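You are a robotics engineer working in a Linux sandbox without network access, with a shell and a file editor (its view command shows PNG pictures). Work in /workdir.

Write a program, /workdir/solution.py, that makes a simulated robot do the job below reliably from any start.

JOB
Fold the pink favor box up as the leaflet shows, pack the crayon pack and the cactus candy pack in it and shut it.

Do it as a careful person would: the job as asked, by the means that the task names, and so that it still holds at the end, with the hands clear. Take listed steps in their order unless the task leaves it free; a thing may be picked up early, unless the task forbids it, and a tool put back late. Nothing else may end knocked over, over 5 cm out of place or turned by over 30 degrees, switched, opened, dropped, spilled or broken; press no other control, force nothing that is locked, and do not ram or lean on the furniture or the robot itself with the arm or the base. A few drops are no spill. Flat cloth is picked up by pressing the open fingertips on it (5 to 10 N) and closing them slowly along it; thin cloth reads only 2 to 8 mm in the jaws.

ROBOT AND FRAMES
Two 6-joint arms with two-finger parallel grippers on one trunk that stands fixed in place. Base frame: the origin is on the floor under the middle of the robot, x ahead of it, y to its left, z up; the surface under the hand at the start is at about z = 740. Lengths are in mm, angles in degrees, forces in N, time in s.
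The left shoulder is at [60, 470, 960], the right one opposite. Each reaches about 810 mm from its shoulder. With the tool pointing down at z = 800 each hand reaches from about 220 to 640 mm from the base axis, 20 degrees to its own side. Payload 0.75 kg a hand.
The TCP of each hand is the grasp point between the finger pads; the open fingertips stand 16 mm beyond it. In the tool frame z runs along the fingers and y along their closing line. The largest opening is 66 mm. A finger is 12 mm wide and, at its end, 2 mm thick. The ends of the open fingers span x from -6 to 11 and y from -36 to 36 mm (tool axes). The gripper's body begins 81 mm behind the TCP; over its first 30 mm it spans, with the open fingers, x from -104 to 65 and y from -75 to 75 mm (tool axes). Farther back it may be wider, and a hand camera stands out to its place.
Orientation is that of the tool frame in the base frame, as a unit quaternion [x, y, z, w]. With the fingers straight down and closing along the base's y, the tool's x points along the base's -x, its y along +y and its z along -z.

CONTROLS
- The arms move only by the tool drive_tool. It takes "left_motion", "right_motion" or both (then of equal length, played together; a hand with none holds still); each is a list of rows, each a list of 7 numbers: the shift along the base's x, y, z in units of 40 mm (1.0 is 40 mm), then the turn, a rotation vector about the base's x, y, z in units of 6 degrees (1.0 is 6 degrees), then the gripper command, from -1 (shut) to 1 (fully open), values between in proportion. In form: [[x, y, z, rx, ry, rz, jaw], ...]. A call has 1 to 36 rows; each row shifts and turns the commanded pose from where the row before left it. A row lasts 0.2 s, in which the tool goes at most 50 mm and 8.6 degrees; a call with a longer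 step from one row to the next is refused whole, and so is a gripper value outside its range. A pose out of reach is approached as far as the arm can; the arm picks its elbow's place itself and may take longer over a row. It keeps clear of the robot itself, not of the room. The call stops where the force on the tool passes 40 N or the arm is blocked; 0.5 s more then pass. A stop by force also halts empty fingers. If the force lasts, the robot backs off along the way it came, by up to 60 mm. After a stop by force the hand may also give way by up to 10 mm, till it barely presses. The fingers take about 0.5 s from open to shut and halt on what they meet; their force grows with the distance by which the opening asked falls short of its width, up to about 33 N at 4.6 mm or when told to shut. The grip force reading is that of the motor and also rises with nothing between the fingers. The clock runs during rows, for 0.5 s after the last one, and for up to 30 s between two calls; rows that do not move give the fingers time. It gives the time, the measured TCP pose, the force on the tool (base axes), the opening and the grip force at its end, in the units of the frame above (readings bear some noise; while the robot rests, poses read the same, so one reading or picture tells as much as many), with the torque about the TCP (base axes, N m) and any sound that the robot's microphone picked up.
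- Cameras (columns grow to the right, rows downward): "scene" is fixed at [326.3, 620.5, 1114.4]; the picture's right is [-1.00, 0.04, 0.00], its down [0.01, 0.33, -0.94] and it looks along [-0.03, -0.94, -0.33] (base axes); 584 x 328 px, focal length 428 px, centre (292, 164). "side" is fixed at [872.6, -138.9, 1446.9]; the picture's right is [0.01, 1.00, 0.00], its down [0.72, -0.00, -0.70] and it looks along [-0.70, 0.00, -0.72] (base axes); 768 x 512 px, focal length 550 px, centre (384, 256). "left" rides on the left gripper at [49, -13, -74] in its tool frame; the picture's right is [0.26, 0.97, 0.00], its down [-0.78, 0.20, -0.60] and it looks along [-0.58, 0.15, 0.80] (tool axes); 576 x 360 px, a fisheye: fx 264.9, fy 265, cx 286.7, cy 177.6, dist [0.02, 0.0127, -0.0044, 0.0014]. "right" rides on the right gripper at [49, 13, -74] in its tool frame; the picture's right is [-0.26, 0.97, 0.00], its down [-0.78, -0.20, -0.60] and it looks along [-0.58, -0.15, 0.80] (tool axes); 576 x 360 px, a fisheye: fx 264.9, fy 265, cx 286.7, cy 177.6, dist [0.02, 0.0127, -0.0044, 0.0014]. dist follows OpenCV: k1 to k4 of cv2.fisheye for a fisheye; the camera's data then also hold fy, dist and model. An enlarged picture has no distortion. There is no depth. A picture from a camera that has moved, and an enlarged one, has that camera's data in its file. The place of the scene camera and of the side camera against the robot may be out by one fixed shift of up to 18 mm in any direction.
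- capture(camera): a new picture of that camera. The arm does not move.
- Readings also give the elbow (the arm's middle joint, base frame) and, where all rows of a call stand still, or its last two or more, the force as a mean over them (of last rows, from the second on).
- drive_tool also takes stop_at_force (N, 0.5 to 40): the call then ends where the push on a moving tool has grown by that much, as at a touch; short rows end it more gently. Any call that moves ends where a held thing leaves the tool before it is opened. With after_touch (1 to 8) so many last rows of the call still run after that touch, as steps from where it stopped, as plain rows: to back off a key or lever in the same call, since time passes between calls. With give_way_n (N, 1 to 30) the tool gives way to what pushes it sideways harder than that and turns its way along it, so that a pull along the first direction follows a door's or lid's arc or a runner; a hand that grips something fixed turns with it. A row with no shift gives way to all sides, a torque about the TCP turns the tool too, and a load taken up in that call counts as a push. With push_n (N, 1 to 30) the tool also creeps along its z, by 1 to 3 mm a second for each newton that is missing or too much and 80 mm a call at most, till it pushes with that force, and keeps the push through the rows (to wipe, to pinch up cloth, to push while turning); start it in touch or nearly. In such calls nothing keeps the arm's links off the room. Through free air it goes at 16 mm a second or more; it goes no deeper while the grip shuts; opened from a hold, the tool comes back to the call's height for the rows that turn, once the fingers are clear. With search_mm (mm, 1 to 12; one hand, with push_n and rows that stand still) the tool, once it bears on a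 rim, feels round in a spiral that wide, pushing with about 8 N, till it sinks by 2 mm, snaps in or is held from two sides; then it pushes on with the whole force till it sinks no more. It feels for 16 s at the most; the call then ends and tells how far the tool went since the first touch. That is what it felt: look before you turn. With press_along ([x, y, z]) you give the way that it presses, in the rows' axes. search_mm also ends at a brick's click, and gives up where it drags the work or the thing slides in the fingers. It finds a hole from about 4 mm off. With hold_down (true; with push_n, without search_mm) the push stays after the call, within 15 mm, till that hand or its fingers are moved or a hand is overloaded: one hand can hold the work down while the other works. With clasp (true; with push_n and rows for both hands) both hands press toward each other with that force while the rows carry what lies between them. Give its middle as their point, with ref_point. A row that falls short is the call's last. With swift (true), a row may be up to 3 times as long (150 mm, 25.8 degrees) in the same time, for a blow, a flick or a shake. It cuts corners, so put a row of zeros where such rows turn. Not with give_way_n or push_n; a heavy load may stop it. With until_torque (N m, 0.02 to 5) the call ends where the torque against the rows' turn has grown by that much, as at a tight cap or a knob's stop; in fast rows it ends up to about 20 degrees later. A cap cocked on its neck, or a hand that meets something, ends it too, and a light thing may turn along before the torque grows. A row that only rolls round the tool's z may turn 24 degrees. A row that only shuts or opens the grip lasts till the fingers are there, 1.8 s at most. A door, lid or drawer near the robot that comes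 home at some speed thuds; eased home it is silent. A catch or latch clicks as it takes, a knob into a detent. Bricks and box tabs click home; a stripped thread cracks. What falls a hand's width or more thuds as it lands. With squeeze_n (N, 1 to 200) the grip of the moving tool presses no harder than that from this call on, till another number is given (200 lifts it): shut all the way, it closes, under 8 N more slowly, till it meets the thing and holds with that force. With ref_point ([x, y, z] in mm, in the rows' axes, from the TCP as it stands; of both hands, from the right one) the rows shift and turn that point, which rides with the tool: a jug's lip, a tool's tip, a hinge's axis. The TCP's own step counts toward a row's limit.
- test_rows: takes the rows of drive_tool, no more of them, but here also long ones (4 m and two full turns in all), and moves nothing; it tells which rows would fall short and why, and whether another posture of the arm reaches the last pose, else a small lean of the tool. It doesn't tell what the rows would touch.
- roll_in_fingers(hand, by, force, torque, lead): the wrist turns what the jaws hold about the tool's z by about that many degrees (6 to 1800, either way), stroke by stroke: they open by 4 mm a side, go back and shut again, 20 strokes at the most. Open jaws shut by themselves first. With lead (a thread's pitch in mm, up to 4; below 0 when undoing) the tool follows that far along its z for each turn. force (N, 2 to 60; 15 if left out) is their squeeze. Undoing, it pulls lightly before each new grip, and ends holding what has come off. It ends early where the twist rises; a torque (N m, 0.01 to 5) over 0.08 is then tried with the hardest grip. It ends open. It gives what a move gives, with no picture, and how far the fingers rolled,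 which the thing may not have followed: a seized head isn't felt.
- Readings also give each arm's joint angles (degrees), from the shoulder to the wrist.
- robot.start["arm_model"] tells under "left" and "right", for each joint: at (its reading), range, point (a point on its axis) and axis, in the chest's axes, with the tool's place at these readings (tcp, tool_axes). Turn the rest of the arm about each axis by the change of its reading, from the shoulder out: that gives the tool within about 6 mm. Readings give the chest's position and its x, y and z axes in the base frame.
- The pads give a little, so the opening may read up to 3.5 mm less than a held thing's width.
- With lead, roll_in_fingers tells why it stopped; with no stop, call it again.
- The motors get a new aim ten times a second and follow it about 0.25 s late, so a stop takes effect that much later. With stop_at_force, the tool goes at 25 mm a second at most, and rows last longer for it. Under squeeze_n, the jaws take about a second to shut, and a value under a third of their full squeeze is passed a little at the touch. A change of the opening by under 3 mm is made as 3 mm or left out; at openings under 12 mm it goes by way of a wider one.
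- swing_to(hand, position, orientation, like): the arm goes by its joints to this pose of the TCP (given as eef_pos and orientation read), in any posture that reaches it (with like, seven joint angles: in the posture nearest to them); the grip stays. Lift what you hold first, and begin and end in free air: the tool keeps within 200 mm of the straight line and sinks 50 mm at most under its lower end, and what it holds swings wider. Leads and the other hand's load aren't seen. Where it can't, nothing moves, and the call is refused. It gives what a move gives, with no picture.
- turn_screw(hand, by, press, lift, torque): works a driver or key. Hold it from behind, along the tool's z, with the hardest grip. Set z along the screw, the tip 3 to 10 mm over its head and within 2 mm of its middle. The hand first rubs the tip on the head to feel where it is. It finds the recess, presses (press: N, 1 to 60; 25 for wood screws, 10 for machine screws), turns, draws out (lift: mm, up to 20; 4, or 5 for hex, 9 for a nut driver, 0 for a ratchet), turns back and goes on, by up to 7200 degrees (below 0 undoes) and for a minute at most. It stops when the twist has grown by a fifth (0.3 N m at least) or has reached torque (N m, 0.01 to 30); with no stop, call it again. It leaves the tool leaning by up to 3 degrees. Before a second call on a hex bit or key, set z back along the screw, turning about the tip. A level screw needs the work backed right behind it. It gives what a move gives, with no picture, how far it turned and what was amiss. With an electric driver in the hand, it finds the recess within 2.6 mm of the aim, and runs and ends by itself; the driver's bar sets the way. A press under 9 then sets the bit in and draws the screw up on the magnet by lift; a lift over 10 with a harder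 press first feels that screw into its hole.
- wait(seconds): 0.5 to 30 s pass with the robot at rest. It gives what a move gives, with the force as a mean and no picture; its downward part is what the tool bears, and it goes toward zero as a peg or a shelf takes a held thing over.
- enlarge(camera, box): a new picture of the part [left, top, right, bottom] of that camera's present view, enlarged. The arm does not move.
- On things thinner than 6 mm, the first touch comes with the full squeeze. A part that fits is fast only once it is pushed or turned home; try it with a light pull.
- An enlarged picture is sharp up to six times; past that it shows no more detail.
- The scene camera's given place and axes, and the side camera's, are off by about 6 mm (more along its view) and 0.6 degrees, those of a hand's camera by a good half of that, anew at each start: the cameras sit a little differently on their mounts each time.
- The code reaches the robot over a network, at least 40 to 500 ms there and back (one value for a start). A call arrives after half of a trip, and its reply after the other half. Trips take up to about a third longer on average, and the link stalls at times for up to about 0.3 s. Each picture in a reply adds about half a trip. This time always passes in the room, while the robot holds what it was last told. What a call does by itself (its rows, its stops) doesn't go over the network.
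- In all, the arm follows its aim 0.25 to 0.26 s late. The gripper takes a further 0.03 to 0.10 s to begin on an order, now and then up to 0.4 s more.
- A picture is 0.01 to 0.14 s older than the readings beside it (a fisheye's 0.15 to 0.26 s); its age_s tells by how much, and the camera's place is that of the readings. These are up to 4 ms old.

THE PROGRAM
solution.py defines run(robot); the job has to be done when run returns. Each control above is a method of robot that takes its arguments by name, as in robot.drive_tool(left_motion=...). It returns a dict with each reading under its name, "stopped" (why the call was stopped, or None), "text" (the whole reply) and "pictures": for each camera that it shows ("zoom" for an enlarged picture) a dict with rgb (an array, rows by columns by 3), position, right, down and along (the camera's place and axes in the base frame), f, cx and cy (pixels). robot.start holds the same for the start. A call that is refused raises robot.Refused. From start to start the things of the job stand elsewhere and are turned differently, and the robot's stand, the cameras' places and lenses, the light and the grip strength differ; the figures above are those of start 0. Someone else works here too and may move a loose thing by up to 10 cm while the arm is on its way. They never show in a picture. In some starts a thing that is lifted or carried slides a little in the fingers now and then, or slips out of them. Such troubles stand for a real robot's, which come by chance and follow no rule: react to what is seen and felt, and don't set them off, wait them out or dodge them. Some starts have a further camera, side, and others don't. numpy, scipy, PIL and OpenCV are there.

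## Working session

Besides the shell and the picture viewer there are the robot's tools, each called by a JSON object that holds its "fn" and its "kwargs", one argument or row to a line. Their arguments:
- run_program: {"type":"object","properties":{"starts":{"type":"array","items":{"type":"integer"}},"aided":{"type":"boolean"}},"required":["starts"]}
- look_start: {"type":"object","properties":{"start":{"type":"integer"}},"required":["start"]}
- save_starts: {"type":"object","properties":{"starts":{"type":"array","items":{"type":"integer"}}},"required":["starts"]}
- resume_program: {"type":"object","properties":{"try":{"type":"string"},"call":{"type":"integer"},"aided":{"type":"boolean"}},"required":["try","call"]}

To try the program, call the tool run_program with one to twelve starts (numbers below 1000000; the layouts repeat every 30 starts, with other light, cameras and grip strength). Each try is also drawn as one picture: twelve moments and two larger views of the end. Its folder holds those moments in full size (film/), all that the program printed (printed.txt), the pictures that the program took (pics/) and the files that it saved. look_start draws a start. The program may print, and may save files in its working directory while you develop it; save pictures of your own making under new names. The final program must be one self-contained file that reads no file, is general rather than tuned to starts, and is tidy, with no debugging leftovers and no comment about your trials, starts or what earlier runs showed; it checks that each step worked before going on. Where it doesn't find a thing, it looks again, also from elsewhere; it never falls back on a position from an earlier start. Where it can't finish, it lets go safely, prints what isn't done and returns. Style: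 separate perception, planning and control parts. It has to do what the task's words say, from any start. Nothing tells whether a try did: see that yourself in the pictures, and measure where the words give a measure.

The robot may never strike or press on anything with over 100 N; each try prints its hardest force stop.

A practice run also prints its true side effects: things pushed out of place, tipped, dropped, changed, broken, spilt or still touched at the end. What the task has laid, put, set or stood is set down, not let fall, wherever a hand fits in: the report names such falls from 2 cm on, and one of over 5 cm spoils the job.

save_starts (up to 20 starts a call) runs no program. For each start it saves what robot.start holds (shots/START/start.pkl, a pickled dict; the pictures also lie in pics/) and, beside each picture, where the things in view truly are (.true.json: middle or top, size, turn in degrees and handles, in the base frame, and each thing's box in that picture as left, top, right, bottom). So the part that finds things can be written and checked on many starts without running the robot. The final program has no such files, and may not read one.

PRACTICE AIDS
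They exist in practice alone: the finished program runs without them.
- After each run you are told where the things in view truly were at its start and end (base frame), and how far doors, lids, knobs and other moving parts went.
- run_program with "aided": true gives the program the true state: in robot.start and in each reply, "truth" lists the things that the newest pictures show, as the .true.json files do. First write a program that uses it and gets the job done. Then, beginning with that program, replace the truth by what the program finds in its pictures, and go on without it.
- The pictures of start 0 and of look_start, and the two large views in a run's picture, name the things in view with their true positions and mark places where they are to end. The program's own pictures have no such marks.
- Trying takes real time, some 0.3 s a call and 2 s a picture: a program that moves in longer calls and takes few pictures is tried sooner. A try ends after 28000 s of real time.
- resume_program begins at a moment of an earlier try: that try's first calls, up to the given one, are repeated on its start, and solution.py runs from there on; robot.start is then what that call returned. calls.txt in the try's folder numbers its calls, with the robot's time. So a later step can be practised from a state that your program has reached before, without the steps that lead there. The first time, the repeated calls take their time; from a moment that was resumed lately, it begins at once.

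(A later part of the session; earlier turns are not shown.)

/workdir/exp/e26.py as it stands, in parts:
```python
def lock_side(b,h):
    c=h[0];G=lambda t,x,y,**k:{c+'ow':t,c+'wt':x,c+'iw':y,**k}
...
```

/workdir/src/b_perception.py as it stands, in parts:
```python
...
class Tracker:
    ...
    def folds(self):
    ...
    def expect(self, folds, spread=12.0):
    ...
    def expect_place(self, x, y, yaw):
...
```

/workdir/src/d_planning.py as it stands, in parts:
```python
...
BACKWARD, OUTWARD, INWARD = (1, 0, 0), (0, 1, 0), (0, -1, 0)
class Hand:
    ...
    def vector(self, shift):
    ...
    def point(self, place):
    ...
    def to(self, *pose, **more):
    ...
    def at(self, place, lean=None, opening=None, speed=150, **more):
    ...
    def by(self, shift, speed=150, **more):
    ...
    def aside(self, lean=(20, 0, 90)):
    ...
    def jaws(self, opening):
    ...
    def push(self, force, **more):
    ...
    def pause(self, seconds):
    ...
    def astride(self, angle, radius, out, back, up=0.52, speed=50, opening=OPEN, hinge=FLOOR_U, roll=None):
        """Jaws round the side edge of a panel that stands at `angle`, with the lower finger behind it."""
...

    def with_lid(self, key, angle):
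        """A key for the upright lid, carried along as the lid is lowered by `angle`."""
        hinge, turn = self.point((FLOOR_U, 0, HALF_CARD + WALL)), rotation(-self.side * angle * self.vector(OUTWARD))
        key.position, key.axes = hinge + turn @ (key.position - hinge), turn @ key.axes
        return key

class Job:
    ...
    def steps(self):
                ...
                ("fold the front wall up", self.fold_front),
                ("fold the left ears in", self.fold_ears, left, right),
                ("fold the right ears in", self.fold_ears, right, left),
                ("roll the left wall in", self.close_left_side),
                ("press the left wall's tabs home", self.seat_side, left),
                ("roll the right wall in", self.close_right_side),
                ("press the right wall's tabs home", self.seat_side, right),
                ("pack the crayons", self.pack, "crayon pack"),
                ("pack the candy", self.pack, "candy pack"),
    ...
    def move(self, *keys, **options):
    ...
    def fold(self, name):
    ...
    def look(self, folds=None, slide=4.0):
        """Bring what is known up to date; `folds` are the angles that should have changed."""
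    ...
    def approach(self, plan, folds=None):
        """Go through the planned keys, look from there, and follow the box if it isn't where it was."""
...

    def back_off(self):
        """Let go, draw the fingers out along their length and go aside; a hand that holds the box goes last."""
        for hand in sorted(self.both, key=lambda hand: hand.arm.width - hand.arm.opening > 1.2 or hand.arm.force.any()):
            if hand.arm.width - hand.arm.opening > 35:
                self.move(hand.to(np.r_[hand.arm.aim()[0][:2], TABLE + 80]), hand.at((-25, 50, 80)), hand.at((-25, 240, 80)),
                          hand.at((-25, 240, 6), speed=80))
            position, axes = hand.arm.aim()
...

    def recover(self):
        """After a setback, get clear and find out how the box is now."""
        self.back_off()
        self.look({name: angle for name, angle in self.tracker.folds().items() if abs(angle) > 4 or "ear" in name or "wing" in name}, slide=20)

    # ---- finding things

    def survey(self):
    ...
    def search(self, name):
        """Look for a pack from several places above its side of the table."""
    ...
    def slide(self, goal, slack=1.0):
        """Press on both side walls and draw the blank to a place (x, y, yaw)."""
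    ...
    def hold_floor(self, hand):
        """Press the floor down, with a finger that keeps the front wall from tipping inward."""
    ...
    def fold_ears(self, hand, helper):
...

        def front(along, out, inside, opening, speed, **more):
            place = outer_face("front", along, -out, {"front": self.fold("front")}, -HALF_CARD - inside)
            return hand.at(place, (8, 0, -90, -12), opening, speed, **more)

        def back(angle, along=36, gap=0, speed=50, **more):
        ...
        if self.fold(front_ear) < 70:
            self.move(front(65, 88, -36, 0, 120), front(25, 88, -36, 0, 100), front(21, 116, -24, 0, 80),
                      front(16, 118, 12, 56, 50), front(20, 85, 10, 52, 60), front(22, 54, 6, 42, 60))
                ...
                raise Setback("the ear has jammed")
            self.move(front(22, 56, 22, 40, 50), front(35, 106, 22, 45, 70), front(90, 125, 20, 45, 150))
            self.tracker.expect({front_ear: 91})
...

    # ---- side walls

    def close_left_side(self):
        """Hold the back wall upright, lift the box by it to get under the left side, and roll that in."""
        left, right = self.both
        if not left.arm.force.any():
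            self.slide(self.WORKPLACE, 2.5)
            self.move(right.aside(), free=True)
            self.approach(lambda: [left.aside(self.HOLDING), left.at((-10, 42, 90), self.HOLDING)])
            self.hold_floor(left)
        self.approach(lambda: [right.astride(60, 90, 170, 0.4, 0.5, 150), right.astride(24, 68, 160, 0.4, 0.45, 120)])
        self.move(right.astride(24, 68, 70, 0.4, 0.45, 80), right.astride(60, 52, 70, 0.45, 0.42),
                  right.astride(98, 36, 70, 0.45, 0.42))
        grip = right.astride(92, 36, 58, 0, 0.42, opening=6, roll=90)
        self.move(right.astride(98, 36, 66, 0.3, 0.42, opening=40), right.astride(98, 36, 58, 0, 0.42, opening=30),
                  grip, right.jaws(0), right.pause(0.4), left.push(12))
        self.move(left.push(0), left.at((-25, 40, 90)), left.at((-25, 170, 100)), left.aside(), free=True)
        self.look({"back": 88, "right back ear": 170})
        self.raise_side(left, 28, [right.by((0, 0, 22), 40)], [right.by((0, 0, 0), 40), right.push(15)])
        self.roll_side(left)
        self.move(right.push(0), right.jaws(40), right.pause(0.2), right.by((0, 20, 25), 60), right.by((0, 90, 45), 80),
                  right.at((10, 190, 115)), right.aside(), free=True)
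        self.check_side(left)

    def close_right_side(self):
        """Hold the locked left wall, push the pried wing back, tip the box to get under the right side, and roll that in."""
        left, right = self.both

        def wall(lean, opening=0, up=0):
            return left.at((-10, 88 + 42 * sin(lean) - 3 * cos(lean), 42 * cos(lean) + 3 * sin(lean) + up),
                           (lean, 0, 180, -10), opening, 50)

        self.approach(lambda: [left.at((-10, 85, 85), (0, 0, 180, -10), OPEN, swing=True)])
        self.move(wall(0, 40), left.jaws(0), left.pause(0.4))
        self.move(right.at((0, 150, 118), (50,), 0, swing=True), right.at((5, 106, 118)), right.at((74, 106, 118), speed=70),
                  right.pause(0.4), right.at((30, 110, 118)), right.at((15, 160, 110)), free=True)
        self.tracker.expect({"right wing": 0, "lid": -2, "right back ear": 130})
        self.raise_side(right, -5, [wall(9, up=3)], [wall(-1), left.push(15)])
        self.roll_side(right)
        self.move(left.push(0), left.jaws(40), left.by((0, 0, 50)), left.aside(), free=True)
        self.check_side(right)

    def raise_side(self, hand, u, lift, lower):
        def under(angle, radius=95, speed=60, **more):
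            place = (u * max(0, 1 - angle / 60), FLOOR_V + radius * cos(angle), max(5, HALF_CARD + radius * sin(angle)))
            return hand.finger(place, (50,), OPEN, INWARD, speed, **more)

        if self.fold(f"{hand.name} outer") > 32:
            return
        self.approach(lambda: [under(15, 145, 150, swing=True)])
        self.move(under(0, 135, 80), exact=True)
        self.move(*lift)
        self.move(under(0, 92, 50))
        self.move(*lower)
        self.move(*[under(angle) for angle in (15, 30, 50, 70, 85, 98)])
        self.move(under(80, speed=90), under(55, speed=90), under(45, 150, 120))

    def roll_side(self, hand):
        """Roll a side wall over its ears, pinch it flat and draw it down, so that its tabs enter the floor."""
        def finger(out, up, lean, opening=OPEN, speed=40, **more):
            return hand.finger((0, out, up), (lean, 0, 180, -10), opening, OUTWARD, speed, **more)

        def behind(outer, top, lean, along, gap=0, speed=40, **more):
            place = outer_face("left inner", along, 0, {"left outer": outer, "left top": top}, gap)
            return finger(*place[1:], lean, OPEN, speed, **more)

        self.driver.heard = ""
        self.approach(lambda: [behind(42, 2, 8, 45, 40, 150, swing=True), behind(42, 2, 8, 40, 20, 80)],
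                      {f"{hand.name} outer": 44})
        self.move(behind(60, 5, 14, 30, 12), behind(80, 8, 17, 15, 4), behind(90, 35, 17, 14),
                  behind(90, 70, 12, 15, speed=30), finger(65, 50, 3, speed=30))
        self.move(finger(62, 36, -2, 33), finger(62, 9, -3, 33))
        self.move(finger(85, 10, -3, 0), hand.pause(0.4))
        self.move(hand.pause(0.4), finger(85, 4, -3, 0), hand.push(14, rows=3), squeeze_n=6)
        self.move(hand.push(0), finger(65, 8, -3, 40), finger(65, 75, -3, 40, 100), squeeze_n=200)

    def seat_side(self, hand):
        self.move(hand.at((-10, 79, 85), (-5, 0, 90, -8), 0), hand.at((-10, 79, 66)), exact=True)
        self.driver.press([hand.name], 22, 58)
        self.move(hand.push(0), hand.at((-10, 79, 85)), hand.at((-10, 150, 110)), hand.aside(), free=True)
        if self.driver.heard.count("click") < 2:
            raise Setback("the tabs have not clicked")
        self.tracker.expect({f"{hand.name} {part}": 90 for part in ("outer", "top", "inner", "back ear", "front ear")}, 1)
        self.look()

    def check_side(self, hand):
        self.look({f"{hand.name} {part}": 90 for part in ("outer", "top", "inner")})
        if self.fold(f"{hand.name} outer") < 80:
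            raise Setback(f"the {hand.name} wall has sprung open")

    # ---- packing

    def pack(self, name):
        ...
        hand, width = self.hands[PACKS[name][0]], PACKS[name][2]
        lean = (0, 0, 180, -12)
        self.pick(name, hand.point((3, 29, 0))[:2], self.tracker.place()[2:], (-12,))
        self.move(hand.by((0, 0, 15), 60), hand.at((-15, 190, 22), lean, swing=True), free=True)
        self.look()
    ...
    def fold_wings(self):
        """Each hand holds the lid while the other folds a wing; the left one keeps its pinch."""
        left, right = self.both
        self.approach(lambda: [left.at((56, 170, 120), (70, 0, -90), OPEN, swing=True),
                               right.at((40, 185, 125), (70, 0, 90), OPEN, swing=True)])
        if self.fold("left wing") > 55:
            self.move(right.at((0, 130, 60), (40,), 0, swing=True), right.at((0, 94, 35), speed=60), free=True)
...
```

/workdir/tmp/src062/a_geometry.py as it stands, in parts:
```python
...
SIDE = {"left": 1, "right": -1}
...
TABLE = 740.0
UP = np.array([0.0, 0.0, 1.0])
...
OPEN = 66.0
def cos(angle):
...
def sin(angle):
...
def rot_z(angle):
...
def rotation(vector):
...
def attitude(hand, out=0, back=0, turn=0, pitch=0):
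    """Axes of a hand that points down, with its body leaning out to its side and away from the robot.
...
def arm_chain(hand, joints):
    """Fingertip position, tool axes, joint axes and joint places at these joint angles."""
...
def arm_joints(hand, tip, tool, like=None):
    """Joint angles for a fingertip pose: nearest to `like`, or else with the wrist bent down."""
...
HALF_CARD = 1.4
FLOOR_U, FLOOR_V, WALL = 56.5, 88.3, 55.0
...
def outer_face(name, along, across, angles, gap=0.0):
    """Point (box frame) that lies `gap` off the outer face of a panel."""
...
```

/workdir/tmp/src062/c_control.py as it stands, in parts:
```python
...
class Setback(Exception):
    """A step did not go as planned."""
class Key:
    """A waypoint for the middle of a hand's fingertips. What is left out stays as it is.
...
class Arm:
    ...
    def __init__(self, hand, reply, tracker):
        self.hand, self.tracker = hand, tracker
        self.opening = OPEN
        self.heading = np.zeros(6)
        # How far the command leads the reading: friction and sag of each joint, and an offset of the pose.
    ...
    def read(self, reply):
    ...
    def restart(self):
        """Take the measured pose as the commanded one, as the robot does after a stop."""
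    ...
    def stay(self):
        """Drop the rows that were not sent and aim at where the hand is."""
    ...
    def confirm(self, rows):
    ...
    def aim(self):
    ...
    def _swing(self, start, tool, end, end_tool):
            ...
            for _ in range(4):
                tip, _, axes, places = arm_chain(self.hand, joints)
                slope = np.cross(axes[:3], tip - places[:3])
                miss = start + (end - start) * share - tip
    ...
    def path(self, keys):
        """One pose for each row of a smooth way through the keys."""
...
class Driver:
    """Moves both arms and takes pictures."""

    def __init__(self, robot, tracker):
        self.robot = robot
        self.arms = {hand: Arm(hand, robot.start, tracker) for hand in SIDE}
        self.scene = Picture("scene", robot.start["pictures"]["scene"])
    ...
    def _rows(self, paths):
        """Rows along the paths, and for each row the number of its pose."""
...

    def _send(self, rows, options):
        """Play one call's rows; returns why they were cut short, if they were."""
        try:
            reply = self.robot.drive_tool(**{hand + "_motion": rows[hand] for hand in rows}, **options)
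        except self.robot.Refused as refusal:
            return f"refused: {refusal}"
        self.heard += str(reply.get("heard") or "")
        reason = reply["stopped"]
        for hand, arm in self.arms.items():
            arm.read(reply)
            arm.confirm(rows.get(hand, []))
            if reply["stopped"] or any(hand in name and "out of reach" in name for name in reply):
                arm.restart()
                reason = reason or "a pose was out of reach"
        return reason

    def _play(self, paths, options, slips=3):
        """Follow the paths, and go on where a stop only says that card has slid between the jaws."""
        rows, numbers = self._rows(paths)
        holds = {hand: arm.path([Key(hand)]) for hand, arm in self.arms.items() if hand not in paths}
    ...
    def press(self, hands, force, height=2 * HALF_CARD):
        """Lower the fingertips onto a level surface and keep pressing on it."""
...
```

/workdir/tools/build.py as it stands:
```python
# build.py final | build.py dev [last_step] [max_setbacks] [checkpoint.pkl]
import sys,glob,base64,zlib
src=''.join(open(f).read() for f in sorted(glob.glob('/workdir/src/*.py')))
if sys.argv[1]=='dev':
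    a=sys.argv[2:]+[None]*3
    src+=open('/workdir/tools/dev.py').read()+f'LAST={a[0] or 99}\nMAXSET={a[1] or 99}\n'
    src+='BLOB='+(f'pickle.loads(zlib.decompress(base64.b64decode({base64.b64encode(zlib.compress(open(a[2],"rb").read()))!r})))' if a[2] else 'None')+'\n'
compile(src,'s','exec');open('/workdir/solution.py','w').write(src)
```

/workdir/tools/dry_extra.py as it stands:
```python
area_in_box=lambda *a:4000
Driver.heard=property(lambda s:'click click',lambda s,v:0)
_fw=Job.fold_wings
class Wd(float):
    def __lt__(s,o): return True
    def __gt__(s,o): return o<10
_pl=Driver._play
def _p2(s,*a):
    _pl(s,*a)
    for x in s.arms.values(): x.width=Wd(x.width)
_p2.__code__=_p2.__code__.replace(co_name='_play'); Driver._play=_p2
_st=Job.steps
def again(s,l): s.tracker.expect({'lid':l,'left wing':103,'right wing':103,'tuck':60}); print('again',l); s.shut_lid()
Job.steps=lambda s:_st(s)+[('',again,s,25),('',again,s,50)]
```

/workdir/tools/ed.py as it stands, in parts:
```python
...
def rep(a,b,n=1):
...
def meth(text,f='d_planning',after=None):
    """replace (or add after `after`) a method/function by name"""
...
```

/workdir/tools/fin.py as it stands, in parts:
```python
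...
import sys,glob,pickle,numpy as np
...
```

```bash
cd /workdir && cp -r src tmp/src063 && cat > tmp/e1.py <<'E'
exec(open('/workdir/tools/ed.py').read())
meth('''
    def _send(self, rows, options):
        """Play one call's rows; returns how many were played, and why not all of them."""
        try:
            reply = self.robot.drive_tool(**{hand + "_motion": rows[hand] for hand in rows}, **options)
        except self.robot.Refused as refusal:
            return 0, f"a move was refused: {refusal}"
        self.heard += str(reply.get("heard") or "")
        short = {hand: f"{name} in {reply[name]}" for hand in SIDE for name in reply if f"{hand} hand out of reach" in name}
        reason = reply["stopped"] or "; ".join(short.values())
        last = re.search(r"row (\\d+)", reason)
        played = int(last.group(1)) if last else self.ROWS_PER_CALL
        for hand, arm in self.arms.items():
            arm.read(reply)
            arm.confirm(rows.get(hand, [])[:played])
            if reply["stopped"] or hand in short:
                arm.restart()
        return played, reason
''','c_control')
meth('''
    def _play(self, paths, options, stops=3):
        """Follow the paths, and go on after a few harmless stops."""
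        rows, numbers = self._rows(paths)
        holds = {hand: arm.path([Key(hand)]) for hand, arm in self.arms.items() if hand not in paths}
        for first in range(0, len(numbers), self.ROWS_PER_CALL):
            played, reason = self._send({hand: rows[hand][first:][:self.ROWS_PER_CALL] for hand in rows}, options)
            if stops and re.search(self.HARMLESS, reason):
                done = numbers[min(first + played, len(numbers)) - 1]
                rest = {hand: path[done + 1:] + 3 * path[-1:] for hand, path in paths.items()}
                return self._play({**holds, **rest}, options, stops - 1)
            if reason:
                for hand in paths:
                    self.arms[hand].stay()
                raise Setback(reason)
''','c_control')
rep('''    """Moves both arms and takes pictures."""
''','''    """Moves both arms and takes pictures."""

    ROWS_PER_CALL = 36
    HARMLESS = r"held thing|short by 1?\\d\\.\\d mm"  # card has slid between the jaws, or a pose was nearly reached
''')
rep('''                ("roll the left wall in", self.close_left_side),
                ("press the left wall's tabs home", self.seat_side, left),
                ("roll the right wall in", self.close_right_side),
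                ("press the right wall's tabs home", self.seat_side, right),
''','''                ("roll the left wall in and lock it", self.lock_side, left, self.close_left_side),
                ("roll the right wall in and lock it", self.lock_side, right, self.close_right_side),
''')
meth('''
    def recover(self):
        """After a setback, get clear and find out how the box is now."""
        self.back_off()
        self.look({name: angle for name, angle in self.tracker.folds().items()
                   if angle > 4 or not name.endswith(("top", "inner"))}, slide=20)
''')
meth('''
    def astray(self):
        return (np.abs(self.tracker.place() - self.WORKPLACE - (8, 0, 0)) > (28, 40, 18)).any()

    def bring_back(self, hand):
        """Carry a box that has strayed to the workplace, with the hand that grips it."""
        if self.astray():
            position, axes = hand.arm.aim()
            turn = rot_z(self.WORKPLACE[2] - self.tracker.place()[2])
            self.move(hand.to(np.r_[self.WORKPLACE[:2], TABLE] + turn @ (position - hand.point((0, 0, 0))), turn @ axes, speed=50))
            self.tracker.expect_place(*self.WORKPLACE)
            self.look()
''',after='recover')
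rep('''        def front(along, out, inside, opening, speed, **more):
            place = outer_face("front", along, -out, {"front": self.fold("front")}, -HALF_CARD - inside)
            return hand.at(place, (8, 0, -90, -12), opening, speed, **more)
''','''        def front(along, out, inside, opening, speed, pitch=-12):
            place = outer_face("front", along, -out, {"front": self.fold("front")}, -HALF_CARD - inside)
            return hand.at(place, (8, 0, -90, pitch), opening, speed)
''')
rep('''            self.move(front(65, 88, -36, 0, 120), front(25, 88, -36, 0, 100), front(21, 116, -24, 0, 80),''',
'''            self.move(front(65, 74, -22, 0, 120, -8), front(27, 74, -22, 0, 100, -8), front(22, 116, -20, 0, 80, -8),''')
rep('''front(22, 56, 22, 40, 50), front(35, 106, 22, 45, 70)''','''front(22, 56, 24, 40, 50), front(35, 106, 24, 45, 70)''')
meth('''
    def lock_side(self, hand, close):
        """Roll a side wall in unless it stands, and press on it till its tabs have clicked into the floor."""
        if not self.side_stands(hand):
            close()
            self.look()
        if not self.side_stands(hand):
            raise Setback(f"the {hand.name} wall has sprung open")
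        self.move(hand.at((-10, 79, 90), (-5, 0, 90, -8), 0), hand.at((-10, 79, 66)), exact=True)
        self.driver.press([hand.name], 24, 58)
        self.move(hand.push(0), hand.at((-10, 79, 85)), hand.at((-10, 150, 110)), hand.aside(), free=True)
        if self.driver.heard.count("click") < 2:
            raise Setback("the tabs have not clicked")
        self.tracker.expect({f"{hand.name} {part}": 90 for part in ("outer", "top", "inner", "back ear", "front ear")}, 1)
        self.look()

    def side_stands(self, hand):
        return self.fold(f"{hand.name} outer") > 78
''',after='fold_ears')
rep('''
    # ---- side walls
''','')
rep('''    def lock_side(''','''    # ---- side walls

    def lock_side(''')
meth('''
    def close_left_side(self):
        """Hold the back wall upright, lift the box by it to get under the left side, and roll that in."""
        left, right = self.both
        self.grip_back_wall()
        self.raise_side(left, 28, [right.by((0, 0, 22), 40)], [right.by((0, 0, 0), 40), right.push(15)])
        for _ in range(3):
            self.square_back_wall()
            if self.roll_side(left):
                break
        self.move(right.push(0), right.jaws(40), right.pause(0.2), right.by((0, 20, 25), 60), right.by((0, 90, 45), 80),
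                  right.at((10, 190, 115)), right.aside(), free=True)
        self.tracker.expect({"back": 84 if self.side_stands(left) else 42, "right back ear": 110})

    def grip_back_wall(self):
        """While the left hand holds the floor, the right one raises the back wall and grips it with its ear."""
        left, right = self.both
        if not left.arm.force.any():
            if self.fold("left outer") < 15:
                self.slide(self.WORKPLACE, 2.5)
            self.move(right.aside(), free=True)
            self.approach(lambda: [left.aside(self.HOLDING), left.at((-10, 42, 115), self.HOLDING)])
            self.hold_floor(left)
        self.approach(lambda: [right.astride(60, 90, 170, 0.4, 0.5, 150), right.astride(24, 68, 160, 0.4, 0.45, 120)])
        self.move(right.astride(24, 68, 70, 0.4, 0.45, 80), right.astride(60, 52, 70, 0.45, 0.42),
                  right.astride(98, 36, 70, 0.45, 0.42))
        grip = right.astride(92, 36, 58, 0, 0.42, opening=6, roll=90)
        self.move(right.astride(98, 36, 66, 0.3, 0.42, opening=40), right.astride(98, 36, 58, 0, 0.42, opening=30),
                  grip, right.jaws(0), right.pause(0.4), left.push(12))
        self.move(left.push(0), left.at((-25, 40, 115)), left.at((-25, 170, 115)), left.aside(), free=True)
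        self.look({"back": 87, "right back ear": 170})
        self.bring_back(right)

    def square_back_wall(self):
        """Turn the grip about the back wall's crease till the wall is nearly upright, so that the side can lean on it."""
        right = self.right
        for _ in range(2):
            short = np.clip(87.5 - self.fold("back"), -7, 7)
            if abs(short) < 2.5:
                return
            self.move(right.turned(right.to(*right.arm.aim(), rows=3), (FLOOR_U, 0, 0), short))
            self.look({"back": 87})
''')
meth('''
    def close_right_side(self):
        """Hold the left wall, push the pried wing back, tip the box to get under the right side, and roll that in."""
        left, right = self.both
        self.grip_left_wall()
        if self.fold("right outer") < 15:
            self.move(right.at((0, 150, 118), (50,), 0, swing=True), right.at((5, 106, 118)), right.at((74, 106, 118), speed=70),
                      right.pause(0.4), right.at((30, 110, 118)), right.at((15, 160, 110)), free=True)
            self.tracker.expect({"right wing": 0, "lid": -2, "right back ear": 130})
        self.raise_side(right, -5, [self.on_left_wall(9, up=3)], [self.on_left_wall(-1), left.push(15)])
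        for _ in range(3):
            if self.roll_side(right):
                break
        self.release_left_wall()

    def on_left_wall(self, tilt, opening=0, up=0):
        place = (-10, 88 + 42 * sin(tilt) - 3 * cos(tilt), 42 * cos(tilt) + 3 * sin(tilt) + up)
        return self.left.at(place, (tilt, 0, 180, -10), opening, 50)

    def grip_left_wall(self):
        left = self.left
        self.approach(lambda: [left.at((-10, 85, 85), (0, 0, 180, -10), OPEN, swing=True)])
        self.move(self.on_left_wall(0, 40), left.jaws(0), left.pause(0.4))
        self.bring_back(left)

    def release_left_wall(self):
        left = self.left
        self.move(left.push(0), left.jaws(40), left.by((0, 0, 50)), left.aside(), free=True)

    def keep_at_workplace(self):
        if self.astray():
            self.grip_left_wall()
            self.release_left_wall()
''')
rep('''        if self.fold(f"{hand.name} outer") > 32:
            return
''','''        if self.fold(f"{hand.name} outer") > 32:
            self.move(*lower)
            return
''')
rep('''under(55, speed=90), under(45, 150, 120))
''','''under(55, speed=90), under(45, 150, 120))
        self.tracker.expect({f"{hand.name} outer": 44})
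''')
meth('''
    def roll_side(self, hand):
        """Roll a side wall over its ears, pinch it flat and draw it down so that its tabs enter the floor.

        A straight wall is pushed over by one finger; one that is curled already is wrapped by both.
        """
        outer, top, inner = (f"{hand.name} {part}" for part in ("outer", "top", "inner"))
        curl = self.fold(top) + self.fold(inner)

        def finger(out, up, lean, opening=OPEN, speed=40, **more):
            return hand.finger((0, out, up), (lean, 0, 180, -10), opening, OUTWARD, speed, **more)

        def behind(angle, bend, lean, along, gap=0, speed=40, **more):
            place = outer_face("left inner", along, 0, {"left outer": angle, "left top": max(bend, curl)}, gap)
            return finger(*place[1:], lean, OPEN, speed, **more)

        self.driver.heard = ""
        if curl < 65:
            self.approach(lambda: [behind(42, 2, 8, 45, 40, 150, swing=True), behind(42, 2, 8, 40, 20, 80)], {outer: 44})
            sweep = [behind(60, 5, 14, 30, 12), behind(80, 8, 17, 15, 4), behind(90, 35, 17, 14),
                     behind(90, 70, 12, 15, speed=30), finger(65, 50, 3, speed=30)]
        else:
            self.approach(lambda: [finger(105, 100, 45, speed=120, swing=True)])
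            sweep = [finger(88, 80, 45), finger(69, 80, 45), finger(41, 90, 45), finger(37, 67, 25, 58), finger(51, 49, 10, 42)]
        self.tracker.expect({top: 30, inner: 40})
        self.move(*sweep)
        self.move(finger(62, 36, -2, 33), finger(62, 9, -3, 33))
        self.move(finger(85, 10, -3, 0), hand.pause(0.4))
        self.move(hand.pause(0.6), finger(85, 4, -3, 0), hand.push(14, rows=3), squeeze_n=6)
        self.move(hand.push(0), finger(65, 8, -3, 40), finger(65, 65, -3, 40, 100), finger(60, 95, -3, OPEN, 100), squeeze_n=200)
        self.look({outer: 90, top: 82, inner: 98})
        if not self.side_stands(hand):
            self.look({top: 40, inner: 62})
        return self.side_stands(hand)
''')
drop('seat_side');drop('check_side')
meth('''
    def turned(self, key, place, angle):
        """A key carried along with a panel that folds toward the front about a crease at `place`."""
        hinge, turn = self.point(place), rotation(-self.side * angle * self.vector(OUTWARD))
        key.position, key.axes = hinge + turn @ (key.position - hinge), turn @ key.axes
        return key
''',after='astride')
meth('''
    def with_lid(self, key, angle):
        """A key for the upright lid, carried along as the lid is lowered by `angle`."""
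        return self.turned(key, (FLOOR_U, 0, HALF_CARD + WALL), angle)
''')
rep('''        lean = (0, 0, 180, -12)
''','''        lean = (0, 0, 180, -12)
        self.keep_at_workplace()
''')
rep('''the left one keeps its pinch."""
        left, right = self.both
''','''the left one keeps its pinch."""
        left, right = self.both
        if self.fold("right wing") < 30:
            self.keep_at_workplace()
''')
E
python3 tmp/e1.py && sed -i 's/if d<7)/if d<(14 if "plate" in k else 7))/' tools/dry2.py && python3 tools/dry2.py 5 9 15
```

```text
start 15
  grip_back_wall+10 r.rail/right wing=-1
  grip_back_wall+13 r.rail/right wing=1
  roll_side+25 l.rail/left inner=4
  roll_side+26 l.rail/left inner=3
  roll_side+27 l.rail/left inner=3 l.eye/left inner=3
  roll_side+28 l.rail/left inner=3 l.eye/left inner=3
  roll_side+25 l.rail|r.rail=1 r.rail/right inner=3
  roll_side+26 r.rail/right inner=-1 l.rail|r.rail=5
  roll_side+27 r.rail/right inner=-1 r.eye/right inner=7
  roll_side+28 r.rail/right inner=-1 l.rail|r.rail=6 r.eye/right inner=7
  t 406
```

```bash
cd /workdir && python3 tools/build.py dev 9 2 runs/063_start18/ck213.pkl
```

```text
(no output)
```

{"fn": "resume_program", "kwargs": {
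  "try": "063_start18",
  "call": 213,
  "aided": true
}}

```text
start 18: the program ran to its end; ended at 580 s after 92 calls; force stops 0; side effects: none; picture: runs/064_start18/film.png
truly, at the start (base frame, mm): pink favor box middle [353.0, -13.0, 741.0], turned -82.0 degrees; crayon pack middle [387.0, 340.0, 749.0], turned -47.0 degrees; pink favor box inside top [357.0, -12.0, 743.0], turned -82.0 degrees; cactus candy pack middle [365.0, -290.0, 750.0], turned -142.0 degrees; pink favor box left inner wall middle [330.0, 163.0, 741.0], turned to 0.0 degrees (shut 90.0, open 0.0); pink favor box right inner wall middle [377.0, -189.0, 741.0], turned to 0.0 degrees (shut 90.0, open 0.0); pink favor box right wall top middle [373.0, -159.0, 741.0], turned to 0.0 degrees (shut 90.0, open 0.0); pink favor box left wall top middle [334.0, 133.0, 741.0], turned to 0.0 degrees (shut 90.0, open 0.0); pink favor box right outer wall middle [369.0, -128.0, 741.0], turned to -0.0 degrees (shut 90.0, open 0.0); pink favor box left back ear middle [421.0, 107.0, 741.0], turned to 0.0 degrees (shut 90.0, open 0.0); pink favor box left outer wall middle [338.0, 102.0, 741.0], turned to -0.0 degrees (shut 90.0, open 0.0); pink favor box right front ear middle [286.0, -133.0, 741.0], turned to -0.0 degrees (shut 90.0, open 0.0); pink favor box right back ear middle [450.0, -111.0, 741.0], turned to 0.0 degrees (shut 90.0, open 0.0); pink favor box left lid wing middle [507.0, 105.0, 741.0], turned to 0.0 degrees (shut 90.0, open 0.0); pink favor box left front ear middle [257.0, 85.0, 741.0], turned to -0.0 degrees (shut 90.0, open 0.0); pink favor box back wall middle [437.0, -2.0, 741.0], turned to -0.0 degrees (shut 90.0, open 0.0)
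truly, at the end (base frame, mm): pink favor box middle [333.0, 8.0, 782.0], turned -109.0 degrees; crayon pack middle [497.0, 389.0, 749.0], turned 31.0 degrees; pink favor box inside top [337.0, 7.0, 780.0], turned -109.0 degrees; cactus candy pack middle [497.0, -384.0, 750.0], turned 150.0 degrees; pink favor box left wall top middle [405.0, 114.0, 814.0], turned to 38.7 degrees (shut 90.0, open 0.0); pink favor box left front ear middle [358.0, 89.0, 828.0], turned to 90.5 degrees (shut 90.0, open 0.0); pink favor box right inner wall middle [275.0, -159.0, 783.0], turned to -0.0 degrees (shut 90.0, open 0.0); pink favor box left outer wall middle [383.0, 103.0, 797.0], turned to 50.2 degrees (shut 90.0, open 0.0); pink favor box right wall top middle [285.0, -131.0, 783.0], turned to 0.1 degrees (shut 90.0, open 0.0); pink favor box left inner wall middle [408.0, 88.0, 825.0], turned to 62.6 degrees (shut 90.0, open 0.0); pink favor box right front ear middle [302.0, -70.0, 829.0], turned to 91.4 degrees (shut 90.0, open 0.0); pink favor box right outer wall middle [295.0, -102.0, 783.0], turned to 0.0 degrees (shut 90.0, open 0.0); pink favor box right back ear middle [369.0, -88.0, 766.0], turned to 103.6 degrees (shut 90.0, open 0.0); pink favor box right lid wing middle [444.0, -133.0, 748.0], turned to 15.6 degrees (shut 90.0, open 0.0); pink favor box left back ear middle [423.0, 66.0, 766.0], turned to 90.2 degrees (shut 90.0, open 0.0); pink favor box front wall middle [312.0, 16.0, 844.0], turned to 81.1 degrees (shut 90.0, open 0.0)
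truly, parts that move: pink favor box left inner wall turns from 90 (shut) to 0 (open) degrees: 0 at the start, 0 to 111.4 on the way, 62.6 at the end; pink favor box right inner wall turns from 90 (shut) to 0 (open) degrees: 0 at the start, 0 to 0 on the way, -0 at the end; pink favor box right wall top turns from 90 (shut) to 0 (open) degrees: 0 at the start, 0 to 0.1 on the way, 0.1 at the end; pink favor box left wall top turns from 90 (shut) to 0 (open) degrees: 0 at the start, 0 to 75.4 on the way, 38.7 at the end; pink favor box right outer wall turns from 90 (shut) to 0 (open) degrees: -0 at the start, -0.1 to 6.1 on the way, 0 at the end; pink favor box left back ear turns from 90 (shut) to 0 (open) degrees: 0 at the start, 0 to 172 on the way, 90.2 at the end; pink favor box left outer wall turns from 90 (shut) to 0 (open) degrees: -0 at the start, -0 to 93.2 on the way, 50.2 at the end; pink favor box right front ear turns from 90 (shut) to 0 (open) degrees: -0 at the start, -14.7 to 172 on the way, 91.4 at the end
8 lock_side left hand out of reach, approached as far as the arm can in 
8 lock_side left hand out of reach, approached as far as the arm can in 
Gave up, as the box does not look as it should. Not done: roll the left wall in and lock it; roll the right wall in and lock it; pack the crayons; pack the candy; fold the lid's wings in; shut the lid.
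```

```bash
cd /workdir && cut -c1-210 runs/064_start18/log.txt | head -70
```

```text
== 8 lock_side call 213 t=392 real=447
#214 grip_back_w+6 r 47,185,111 e-1,1,-4 | F=82 lfe=87 lbe=87 lo=50 lt=39 li=63 rfe=92 rbe=104 rw=20 box=358,30,-17 cra=497,389,749,31,0 cac=497,-384,750,150,0
#215 grip_back_w+7 l -11,44,115 e-1,2,0 | B=42
  LOOK218 1359/0.99 d -1,2,0 0,0,0 box 2,0,-1 lfe=89~10(87) lt=29~10(39) li=76~9(63) | 
#220 grip_back_w+7 l -11,43,114 e-1,1,-2 | 
#221 hold_floor+2 l -22,14,10 e0,2,0 | 
#222 hold_floor+3 l -21,11,3 e1,-1,-2 | 
#223 grip_back_w+9 r 101,154,56 e-1,0,1 | 
  LOOK226 494/0.98 d 0,-1,0 1,1,0 box 2,0,-1 lfe=89~10(87) lt=30~9(39) li=76~9(63) | 
#227 grip_back_w+9 r 102,153,54 e0,0,-1 | 
#228 grip_back_w+10 r 31,84,42 e7,-1,2 | B=86
#229 grip_back_w+13 l -22,11,3 e0,0,-2 r 51,59,35 e-3,1,-2 w5.5 | rbe=172 rw=15 box=356,31,-19
#230 grip_back_w+15 l -68,178,115 e-1,0,0 | box=360,32,-19
  LOOK233 637/0.97 d -5,-6,0 2,1,0 box 1,2,1 B=86~1(87) lfe=89~10(87) lt=28~10(39) li=75~9(63) rbe=170~12(172) rw=21~2(15) | 
#234 bring_back+5 r 92,66,40 e-2,0,2 w5.5 | box=370,0,0 tilt=2
  LOOK237 475/0.97 d -1,0,0 2,-1,-1 box 1,0,0 lfe=89~10(87) lt=26~10(39) li=75~9(63) rbe=170~15(172) rw=21~3(15) | 
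#238 raise_side+6 r 55,59,35 e-2,0,-2 w5.5 | box=369,-2,0 tilt=0
#240 roll_side+21 l 1,131,74 e-3,3,-3 | 
  LOOK243 515/0.98 d 0,1,1 1,-2,0 box 1,0,-1 lfe=89~10(87) lt=32~8(39) li=70~8(63) rbe=173~4(172) | 
#244 roll_side+21 l 5,128,77 e1,0,0 | 
  !! {'left hand out of reach, approached as far as the arm can': 'row 13 (row 13: joint 6 at its end (1 is at the shoulder); short by 9.0 mm and 5.0 degre
  !! {'left hand out of reach, approached as far as the arm can': 'row 1 (row 1: joint 6 at its end (1 is at the shoulder); short by 5.0 mm and 5.0 degrees
  !! {'left hand out of reach, approached as far as the arm can': 'row 1 (row 1: joint 6 at its end (1 is at the shoulder); short by 3.0 mm and 6.0 degrees
  !! {'left hand out of reach, approached as far as the arm can': 'row 1 (row 1: joint 6 at its end (1 is at the shoulder); short by 2.0 mm and 7.0 degrees
#248 roll_side+24 l 5,67,56 e0,0,0 w45.5 | lfe=90 lbe=90 lo=90
  SETBACK left hand out of reach, approached as far as the arm can in row 1 (row 1: joint 6 at its e
  !! {'left hand out of reach, approached as far as the arm can': 'row 8 (row 8: joint 6 at its end (1 is at the shoulder); short by 3.0 mm and 3.0 degrees
  !! {'left hand out of reach, approached as far as the arm can': 'row 1 (row 1: joint 6 at its end (1 is at the shoulder); short by 29.0 mm and 4.0 degree
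#250 back_off+9 l -2,97,120 e0,0,0 w57.0 | lo=51
#252 back_off+9 l -11,190,130 e1,0,15 | 
#253 back_off+9 r -9,191,115 e-1,0,0 | rbe=104 rw=18 box=328,22,-28
  LOOK256 1742/0.99 d -38,-27,0 135,-15,0 box 1,0,0 F=82~2(81) B=43~1(86) L=0~1(-0) T=2~4(0) lfe=87~9(90) lbe=92~5(90) lo=49~1(50) lt=48~7(39) li=57~8(63) lw=0~1(0) rfe=98~7(92) rbe=105~1(104) ro=-0~1(0) rw=18~
== 8 lock_side call 256 t=475 real=570
#257 grip_back_w+6 r 89,168,115 e0,0,0 | 
#258 grip_back_w+7 l -9,44,120 e1,2,5 | B=43
  LOOK261 1439/0.98 d 0,0,0 0,0,0 box 1,0,0 lt=48~6(39) rfe=98~5(92) | 
#263 grip_back_w+7 l -11,42,116 e-1,0,1 | 
#264 hold_floor+2 l -23,12,12 e-1,0,2 | 
#265 hold_floor+3 l -23,13,3 e-1,1,-2 F9,-5,18 | 
#266 grip_back_w+9 r 101,153,55 e-1,0,0 | 
  LOOK269 553/0.98 d 0,0,0 0,0,0 box 1,0,0 lt=48~6(39) rfe=98~5(92) | 
#270 grip_back_w+9 r 102,154,53 e0,1,-2 | 
#271 grip_back_w+10 r 30,83,43 e7,-2,3 | B=87
  !! {'right hand out of reach, approached as far as the arm can': 'row 5 (row 5: joint 6 at its end (1 is at the shoulder); short by 3.0 mm and 2.0 degree
#273 grip_back_w+13 l -24,14,3 e-2,2,-1 r 49,57,42 e-5,-1,5 w5.8 | B=89 rbe=172 rw=15 box=325,23,-30
#274 grip_back_w+15 l -88,169,117 e0,0,2 | B=84 box=329,27,-29 tilt=7
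  LOOK277 498/0.72 d -15,-2,-1 -1,-5,0 box 3,-10,-2 B=90~1(83) lt=48~6(39) li=56~6(63) rfe=98~5(92) rbe=170~12(172) | 
#278 bring_back+5 r 108,9,54 e-8,-4,17 w5.8 | box=364,9,2
  LOOK281 377/0.69 d 15,-10,0 6,13,0 box 0,2,0 F=78~1(81) lt=47~6(39) li=56~6(63) rfe=99~4(92) rbe=170~12(172) | 
#282 raise_side+6 r 52,64,40 e-7,-2,3 w5.5 | B=90 box=361,3,2 tilt=0
#284 roll_side+21 l 4,129,76 e0,1,-1 | 
  LOOK287 441/0.93 d 2,7,1 2,-8,0 box 1,0,0 lt=47~6(39) li=56~6(63) rfe=98~3(92) rbe=173~5(172) | 
#288 roll_side+21 l 5,128,78 e1,0,1 | 
  !! {'left hand out of reach, approached as far as the arm can': 'row 13 (row 13: joint 6 at its end (1 is at the shoulder); short by 4.0 mm and 2.0 degre
  !! {'left hand out of reach, approached as far as the arm can': 'row 1 (row 1: joint 6 at its end (1 is at the shoulder); short by 5.0 mm and 5.0 degrees
  !! {'left hand out of reach, approached as far as the arm can': 'row 1 (row 1: joint 6 at its end (1 is at the shoulder); short by 3.0 mm and 8.0 degrees
  !! {'left hand out of reach, approached as far as the arm can': 'row 1 (row 1: joint 6 at its end (1 is at the shoulder); short by 4.0 mm and 7.0 degrees
#292 roll_side+24 l 2,68,57 e0,0,0 w44.4 | lo=90
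  SETBACK left hand out of reach, approached as far as the arm can in row 1 (row 1: joint 6 at its e
  !! {'left hand out of reach, approached as far as the arm can': 'row 7 (row 7: joint 6 at its end (1 is at the shoulder); short by 8.0 mm and 6.0 degrees
  !! {'left hand out of reach, approached as far as the arm can': 'row 1 (row 1: joint 6 at its end (1 is at the shoulder); short by 21.0 mm and 3.0 degree
#294 back_off+9 l -3,86,98 e0,0,0 w56.1 | lo=51 box=356,3,3
  !! {'left hand out of reach, approached as far as the arm can': 'row 6 (row 6: joint 6 at its end (1 is at the shoulder); short by 3.0 mm and 2.0 degrees
  !! {'left hand out of reach, approached as far as the arm can': 'row 1 (row 1: joint 6 at its end (1 is at the shoulder); short by 19.0 mm and 5.0 degree
  !! {'left hand out of reach, approached as far as the arm can': 'row 1 (row 1: joint 6 at its end (1 is at the shoulder); short by 8.0 mm and 2.0 degrees
#299 back_off+9 l -5,193,127 e0,3,12 | B=86 ro=2 box=351,6,5 tilt=4
#300 back_off+9 r -21,185,129 e-6,-5,14 | rbe=104 ro=0 box=333,8,-19 tilt=46
  LOOK303 469/0.30 d 0,0,0 0,0,0 box 29,-5,21 F=80~80(81) B=90~71(86) L=-1~12(-1) T=2~14(0) lfe=88~21(90) lbe=91~50(90) lo=48~17(50) lt=30~32(39) li=40~16(63) lw=1~12(0) rfe=98~99(91) rbe=173~44(104) ro=0~12(0)
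#304 back_off+9 l -3,191,117 e2,1,2 | 
#305 back_off+9 r -16,187,120 e-1,-3,5 | 
```

```bash
cd /workdir && cat > tmp/q4.py <<'E'
exec(open('tools/ld.py').read())
for turn,pitch in ((180,-10),(180,0),(165,-10),(150,-10),(165,0)):
  print(turn,pitch,[(lean,arm_joints('left',np.array([372,v,TABLE+z]),attitude('left',lean,0,turn,pitch)).round()[3:].astype(int).tolist()) for lean,v,z in ((45,128,77),(45,64,66),(35,128,70),(35,64,60),(25,64,55),(17,125,60),(8,210,50),(-3,78,10))])
E
python3 tmp/q4.py
```

```text
180 -10 [(45, [91, 31, 129]), (45, [92, 27, 135]), (35, [68, 23, 154]), (35, [61, 20, 168]), (25, [24, 24, -153]), (17, [11, 28, -144]), (8, [0, 29, -140]), (-3, [-13, 51, -116])]
180 0 [(45, [77, 38, 148]), (45, [77, 34, 154]), (35, [57, 34, 169]), (35, [53, 32, 179]), (25, [30, 36, -157]), (17, [20, 40, -152]), (8, [10, 41, -151]), (-3, [-2, 60, -127])]
165 -10 [(45, [91, 31, 144]), (45, [92, 27, 150]), (35, [68, 23, 169]), (35, [61, 20, -177]), (25, [24, 24, -138]), (17, [11, 28, -129]), (8, [0, 29, -125]), (-3, [-13, 51, -101])]
150 -10 [(45, [91, 31, 159]), (45, [92, 27, 165]), (35, [68, 23, -176]), (35, [61, 20, -162]), (25, [24, 24, -123]), (17, [11, 28, -114]), (8, [0, 29, -110]), (-3, [-13, 51, -86])]
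165 0 [(45, [77, 38, 163]), (45, [77, 34, 169]), (35, [57, 34, -176]), (35, [53, 32, -166]), (25, [30, 36, -142]), (17, [20, 40, -137]), (8, [10, 41, -136]), (-3, [-2, 60, -112])]
```

```bash
cd /workdir && cat > tmp/e2.py <<'E'
exec(open('/workdir/tools/ed.py').read())
rep('''r"held thing|short by 1?\\d\\.\\d mm"  # card has slid between the jaws, or a pose was nearly reached''',
    '''r"held thing|body; short by 1?\\d\\.\\d mm"  # card has slid in the jaws, or a hand has grazed the base's margin''')
rep('''            self.approach(lambda: [finger(105, 100, 45, speed=120, swing=True)])
            sweep = [finger(88, 80, 45), finger(69, 80, 45), finger(41, 90, 45), finger(37, 67, 25, 58), finger(51, 49, 10, 42)]
''','''            self.approach(lambda: [finger(80, 100, 17, speed=120, swing=True)])
            sweep = [finger(66, 57, 17), finger(57, 58, 17), finger(42, 65, 17), finger(25, 68, 17),
                     finger(47, 60, 17, 44), finger(51, 47, 8, 42)]
''')
meth('''
    def withdraw(self, hand):
        """Put down a pack, let go, draw the fingers out along their length and go aside."""
        if hand.arm.width - hand.arm.opening > 35:
            self.move(hand.to(np.r_[hand.arm.aim()[0][:2], TABLE + 80]), hand.at((-25, 50, 80)), hand.at((-25, 240, 80)),
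                      hand.at((-25, 240, 6), speed=80))
        position, axes = hand.arm.aim()
        back = position - 70 * axes[:, 2]
        high = np.r_[back[:2], max(back[2], TABLE + 130)]
        self.move(hand.push(0), hand.jaws(np.clip(hand.arm.width + 12, 38, OPEN)), hand.pause(0.4), hand.to(back, speed=70),
                  hand.to(high), hand.to(hand.aside().position + 15 * UP), hand.aside(), free=True, squeeze_n=200)
''',after='easiest')
meth('''
    def back_off(self):
        """Withdraw both hands; one that holds the box goes last."""
        for hand in sorted(self.both, key=lambda hand: hand.arm.width - hand.arm.opening > 1.2 or hand.arm.pressing):
            self.withdraw(hand)
''')
rep('''        self.opening = OPEN
''','''        self.opening, self.pressing = OPEN, False
''')
rep('''        tip, _, axes, places = arm_chain(self.hand, joints)
        flex =''','''        self.pressing = self.force.any()
        tip, _, axes, places = arm_chain(self.hand, joints)
        flex =''')
meth('''
    def close_left_side(self):
        """Hold the back wall upright, lift the box by it to get under the left side, and roll that in."""
        left, right = self.both
        self.grip_back_wall()
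        try:
            self.look({"back": 87, "right back ear": 170})
            self.bring_back(right)
            self.raise_side(left, 28, [right.by((0, 0, 22), 40)], [right.by((0, 0, 0), 40), right.push(15)])
            for _ in range(3):
                self.square_back_wall()
                if self.roll_side(left):
                    break
        except Setback:
            self.withdraw(left)
            self.look({"left outer": self.fold("left outer")})
            raise
        finally:
            self.release_back_wall()
''')
rep('''left.aside(), free=True)
        self.look({"back": 87, "right back ear": 170})
        self.bring_back(right)
''','''left.aside(), free=True)
''')
meth('''
    def release_back_wall(self):
        """Let go of the back wall; unless the left side keeps it up, it is let down along its arc."""
        right = self.right
        if self.side_stands(self.left):
            angle, away = 84, [right.by((0, 20, 25), 60), right.by((0, 90, 45), 80)]
        else:
            angle, away = 42, [right.astride(*pose) for pose in ((90, 36, 66, 0.3, 0.42), (60, 52, 70, 0.45, 0.42),
                                                                 (26, 68, 70, 0.4, 0.45), (26, 68, 170, 0.4, 0.45, 80))]
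        self.move(right.push(0), right.jaws(40), right.pause(0.2), *away, right.at((10, 190, 115)), right.aside(), free=True)
        self.tracker.expect({"back": angle, "right back ear": 110})
''',after='square_back_wall')
E
python3 tmp/e2.py && python3 tools/dry2.py 8 8 15 && python3 tools/build.py dev 9 2 runs/063_start18/ck213.pkl
```

```text
start 15
  grip_back_wall+10 r.rail/right wing=-1
  grip_back_wall+13 r.rail/right wing=1
  roll_side+26 l.rail/left inner=4
  roll_side+27 l.rail/left inner=3
  roll_side+28 l.rail/left inner=3 l.eye/left inner=3
  roll_side+29 l.rail/left inner=3 l.eye/left inner=3
  t 335
```

{"fn": "resume_program", "kwargs": {
  "try": "063_start18",
  "call": 213,
  "aided": true
}}

```text
start 18: the program ran to its end; ended at 791 s after 262 calls; force stops 0; side effects: none; picture: runs/065_start18/film.png
truly, at the start (base frame, mm): pink favor box middle [353.0, -13.0, 741.0], turned -82.0 degrees; crayon pack middle [387.0, 340.0, 749.0], turned -47.0 degrees; pink favor box inside top [357.0, -12.0, 743.0], turned -82.0 degrees; cactus candy pack middle [365.0, -290.0, 750.0], turned -142.0 degrees; pink favor box left inner wall middle [330.0, 163.0, 741.0], turned to 0.0 degrees (shut 90.0, open 0.0); pink favor box right inner wall middle [377.0, -189.0, 741.0], turned to 0.0 degrees (shut 90.0, open 0.0); pink favor box right wall top middle [373.0, -159.0, 741.0], turned to 0.0 degrees (shut 90.0, open 0.0); pink favor box left wall top middle [334.0, 133.0, 741.0], turned to 0.0 degrees (shut 90.0, open 0.0); pink favor box right outer wall middle [369.0, -128.0, 741.0], turned to -0.0 degrees (shut 90.0, open 0.0); pink favor box left back ear middle [421.0, 107.0, 741.0], turned to 0.0 degrees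 (shut 90.0, open 0.0); pink favor box left outer wall middle [338.0, 102.0, 741.0], turned to -0.0 degrees (shut 90.0, open 0.0); pink favor box right front ear middle [286.0, -133.0, 741.0], turned to -0.0 degrees (shut 90.0, open 0.0); pink favor box right back ear middle [450.0, -111.0, 741.0], turned to 0.0 degrees (shut 90.0, open 0.0); pink favor box left lid wing middle [507.0, 105.0, 741.0], turned to 0.0 degrees (shut 90.0, open 0.0); pink favor box left front ear middle [257.0, 85.0, 741.0], turned to -0.0 degrees (shut 90.0, open 0.0); pink favor box back wall middle [437.0, -2.0, 741.0], turned to -0.0 degrees (shut 90.0, open 0.0)
truly, at the end (base frame, mm): pink favor box middle [351.0, 23.0, 741.0], turned -108.0 degrees; crayon pack middle [497.0, 389.0, 749.0], turned 31.0 degrees; pink favor box inside top [355.0, 22.0, 743.0], turned -108.0 degrees; cactus candy pack middle [497.0, -384.0, 750.0], turned 150.0 degrees; pink favor box left inner wall middle [381.0, 117.0, 801.0], turned to 68.2 degrees (shut 90.0, open 0.0); pink favor box left wall top middle [388.0, 140.0, 787.0], turned to 38.0 degrees (shut 90.0, open 0.0); pink favor box left front ear middle [344.0, 115.0, 770.0], turned to 86.9 degrees (shut 90.0, open 0.0); pink favor box left outer wall middle [383.0, 124.0, 763.0], turned to 50.4 degrees (shut 90.0, open 0.0); pink favor box left back ear middle [432.0, 87.0, 778.0], turned to 89.3 degrees (shut 90.0, open 0.0); pink favor box front wall middle [294.0, 41.0, 769.0], turned to 83.8 degrees (shut 90.0, open 0.0); pink favor box right lid wing middle [448.0, -109.0, 823.0], turned to 17.3 degrees (shut 90.0, open 0.0); pink favor box left lid wing middle [510.0, 74.0, 819.0], turned to 0.1 degrees (shut 90.0, open 0.0);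 pink favor box back wall middle [424.0, 0.0, 761.0], turned to 44.4 degrees (shut 90.0, open 0.0); pink favor box right inner wall middle [297.0, -146.0, 742.0], turned to -0.0 degrees (shut 90.0, open 0.0); pink favor box right back ear middle [383.0, -70.0, 777.0], turned to 103.6 degrees (shut 90.0, open 0.0); pink favor box right wall top middle [307.0, -117.0, 742.0], turned to 0.1 degrees (shut 90.0, open 0.0)
truly, parts that move: pink favor box left inner wall turns from 90 (shut) to 0 (open) degrees: 0 at the start, 0 to 117.6 on the way, 68.2 at the end; pink favor box right inner wall turns from 90 (shut) to 0 (open) degrees: 0 at the start, 0 to 0 on the way, -0 at the end; pink favor box right wall top turns from 90 (shut) to 0 (open) degrees: 0 at the start, 0 to 0.1 on the way, 0.1 at the end; pink favor box left wall top turns from 90 (shut) to 0 (open) degrees: 0 at the start, 0 to 65 on the way, 38 at the end; pink favor box right outer wall turns from 90 (shut) to 0 (open) degrees: -0 at the start, -0.1 to 0.9 on the way, 0.9 at the end; pink favor box left back ear turns from 90 (shut) to 0 (open) degrees: 0 at the start, 0 to 90.3 on the way, 89.3 at the end; pink favor box left outer wall turns from 90 (shut) to 0 (open) degrees: -0 at the start, -0 to 90.4 on the way, 50.4 at the end; pink favor box right front ear turns from 90 (shut) to 0 (open) degrees: -0 at the start, -0 to 91.6 on the way, 91.4 at the end
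8 lock_side the left wall has sprung open
8 lock_side the left wall has sprung open
8 lock_side the left wall has sprung open
```

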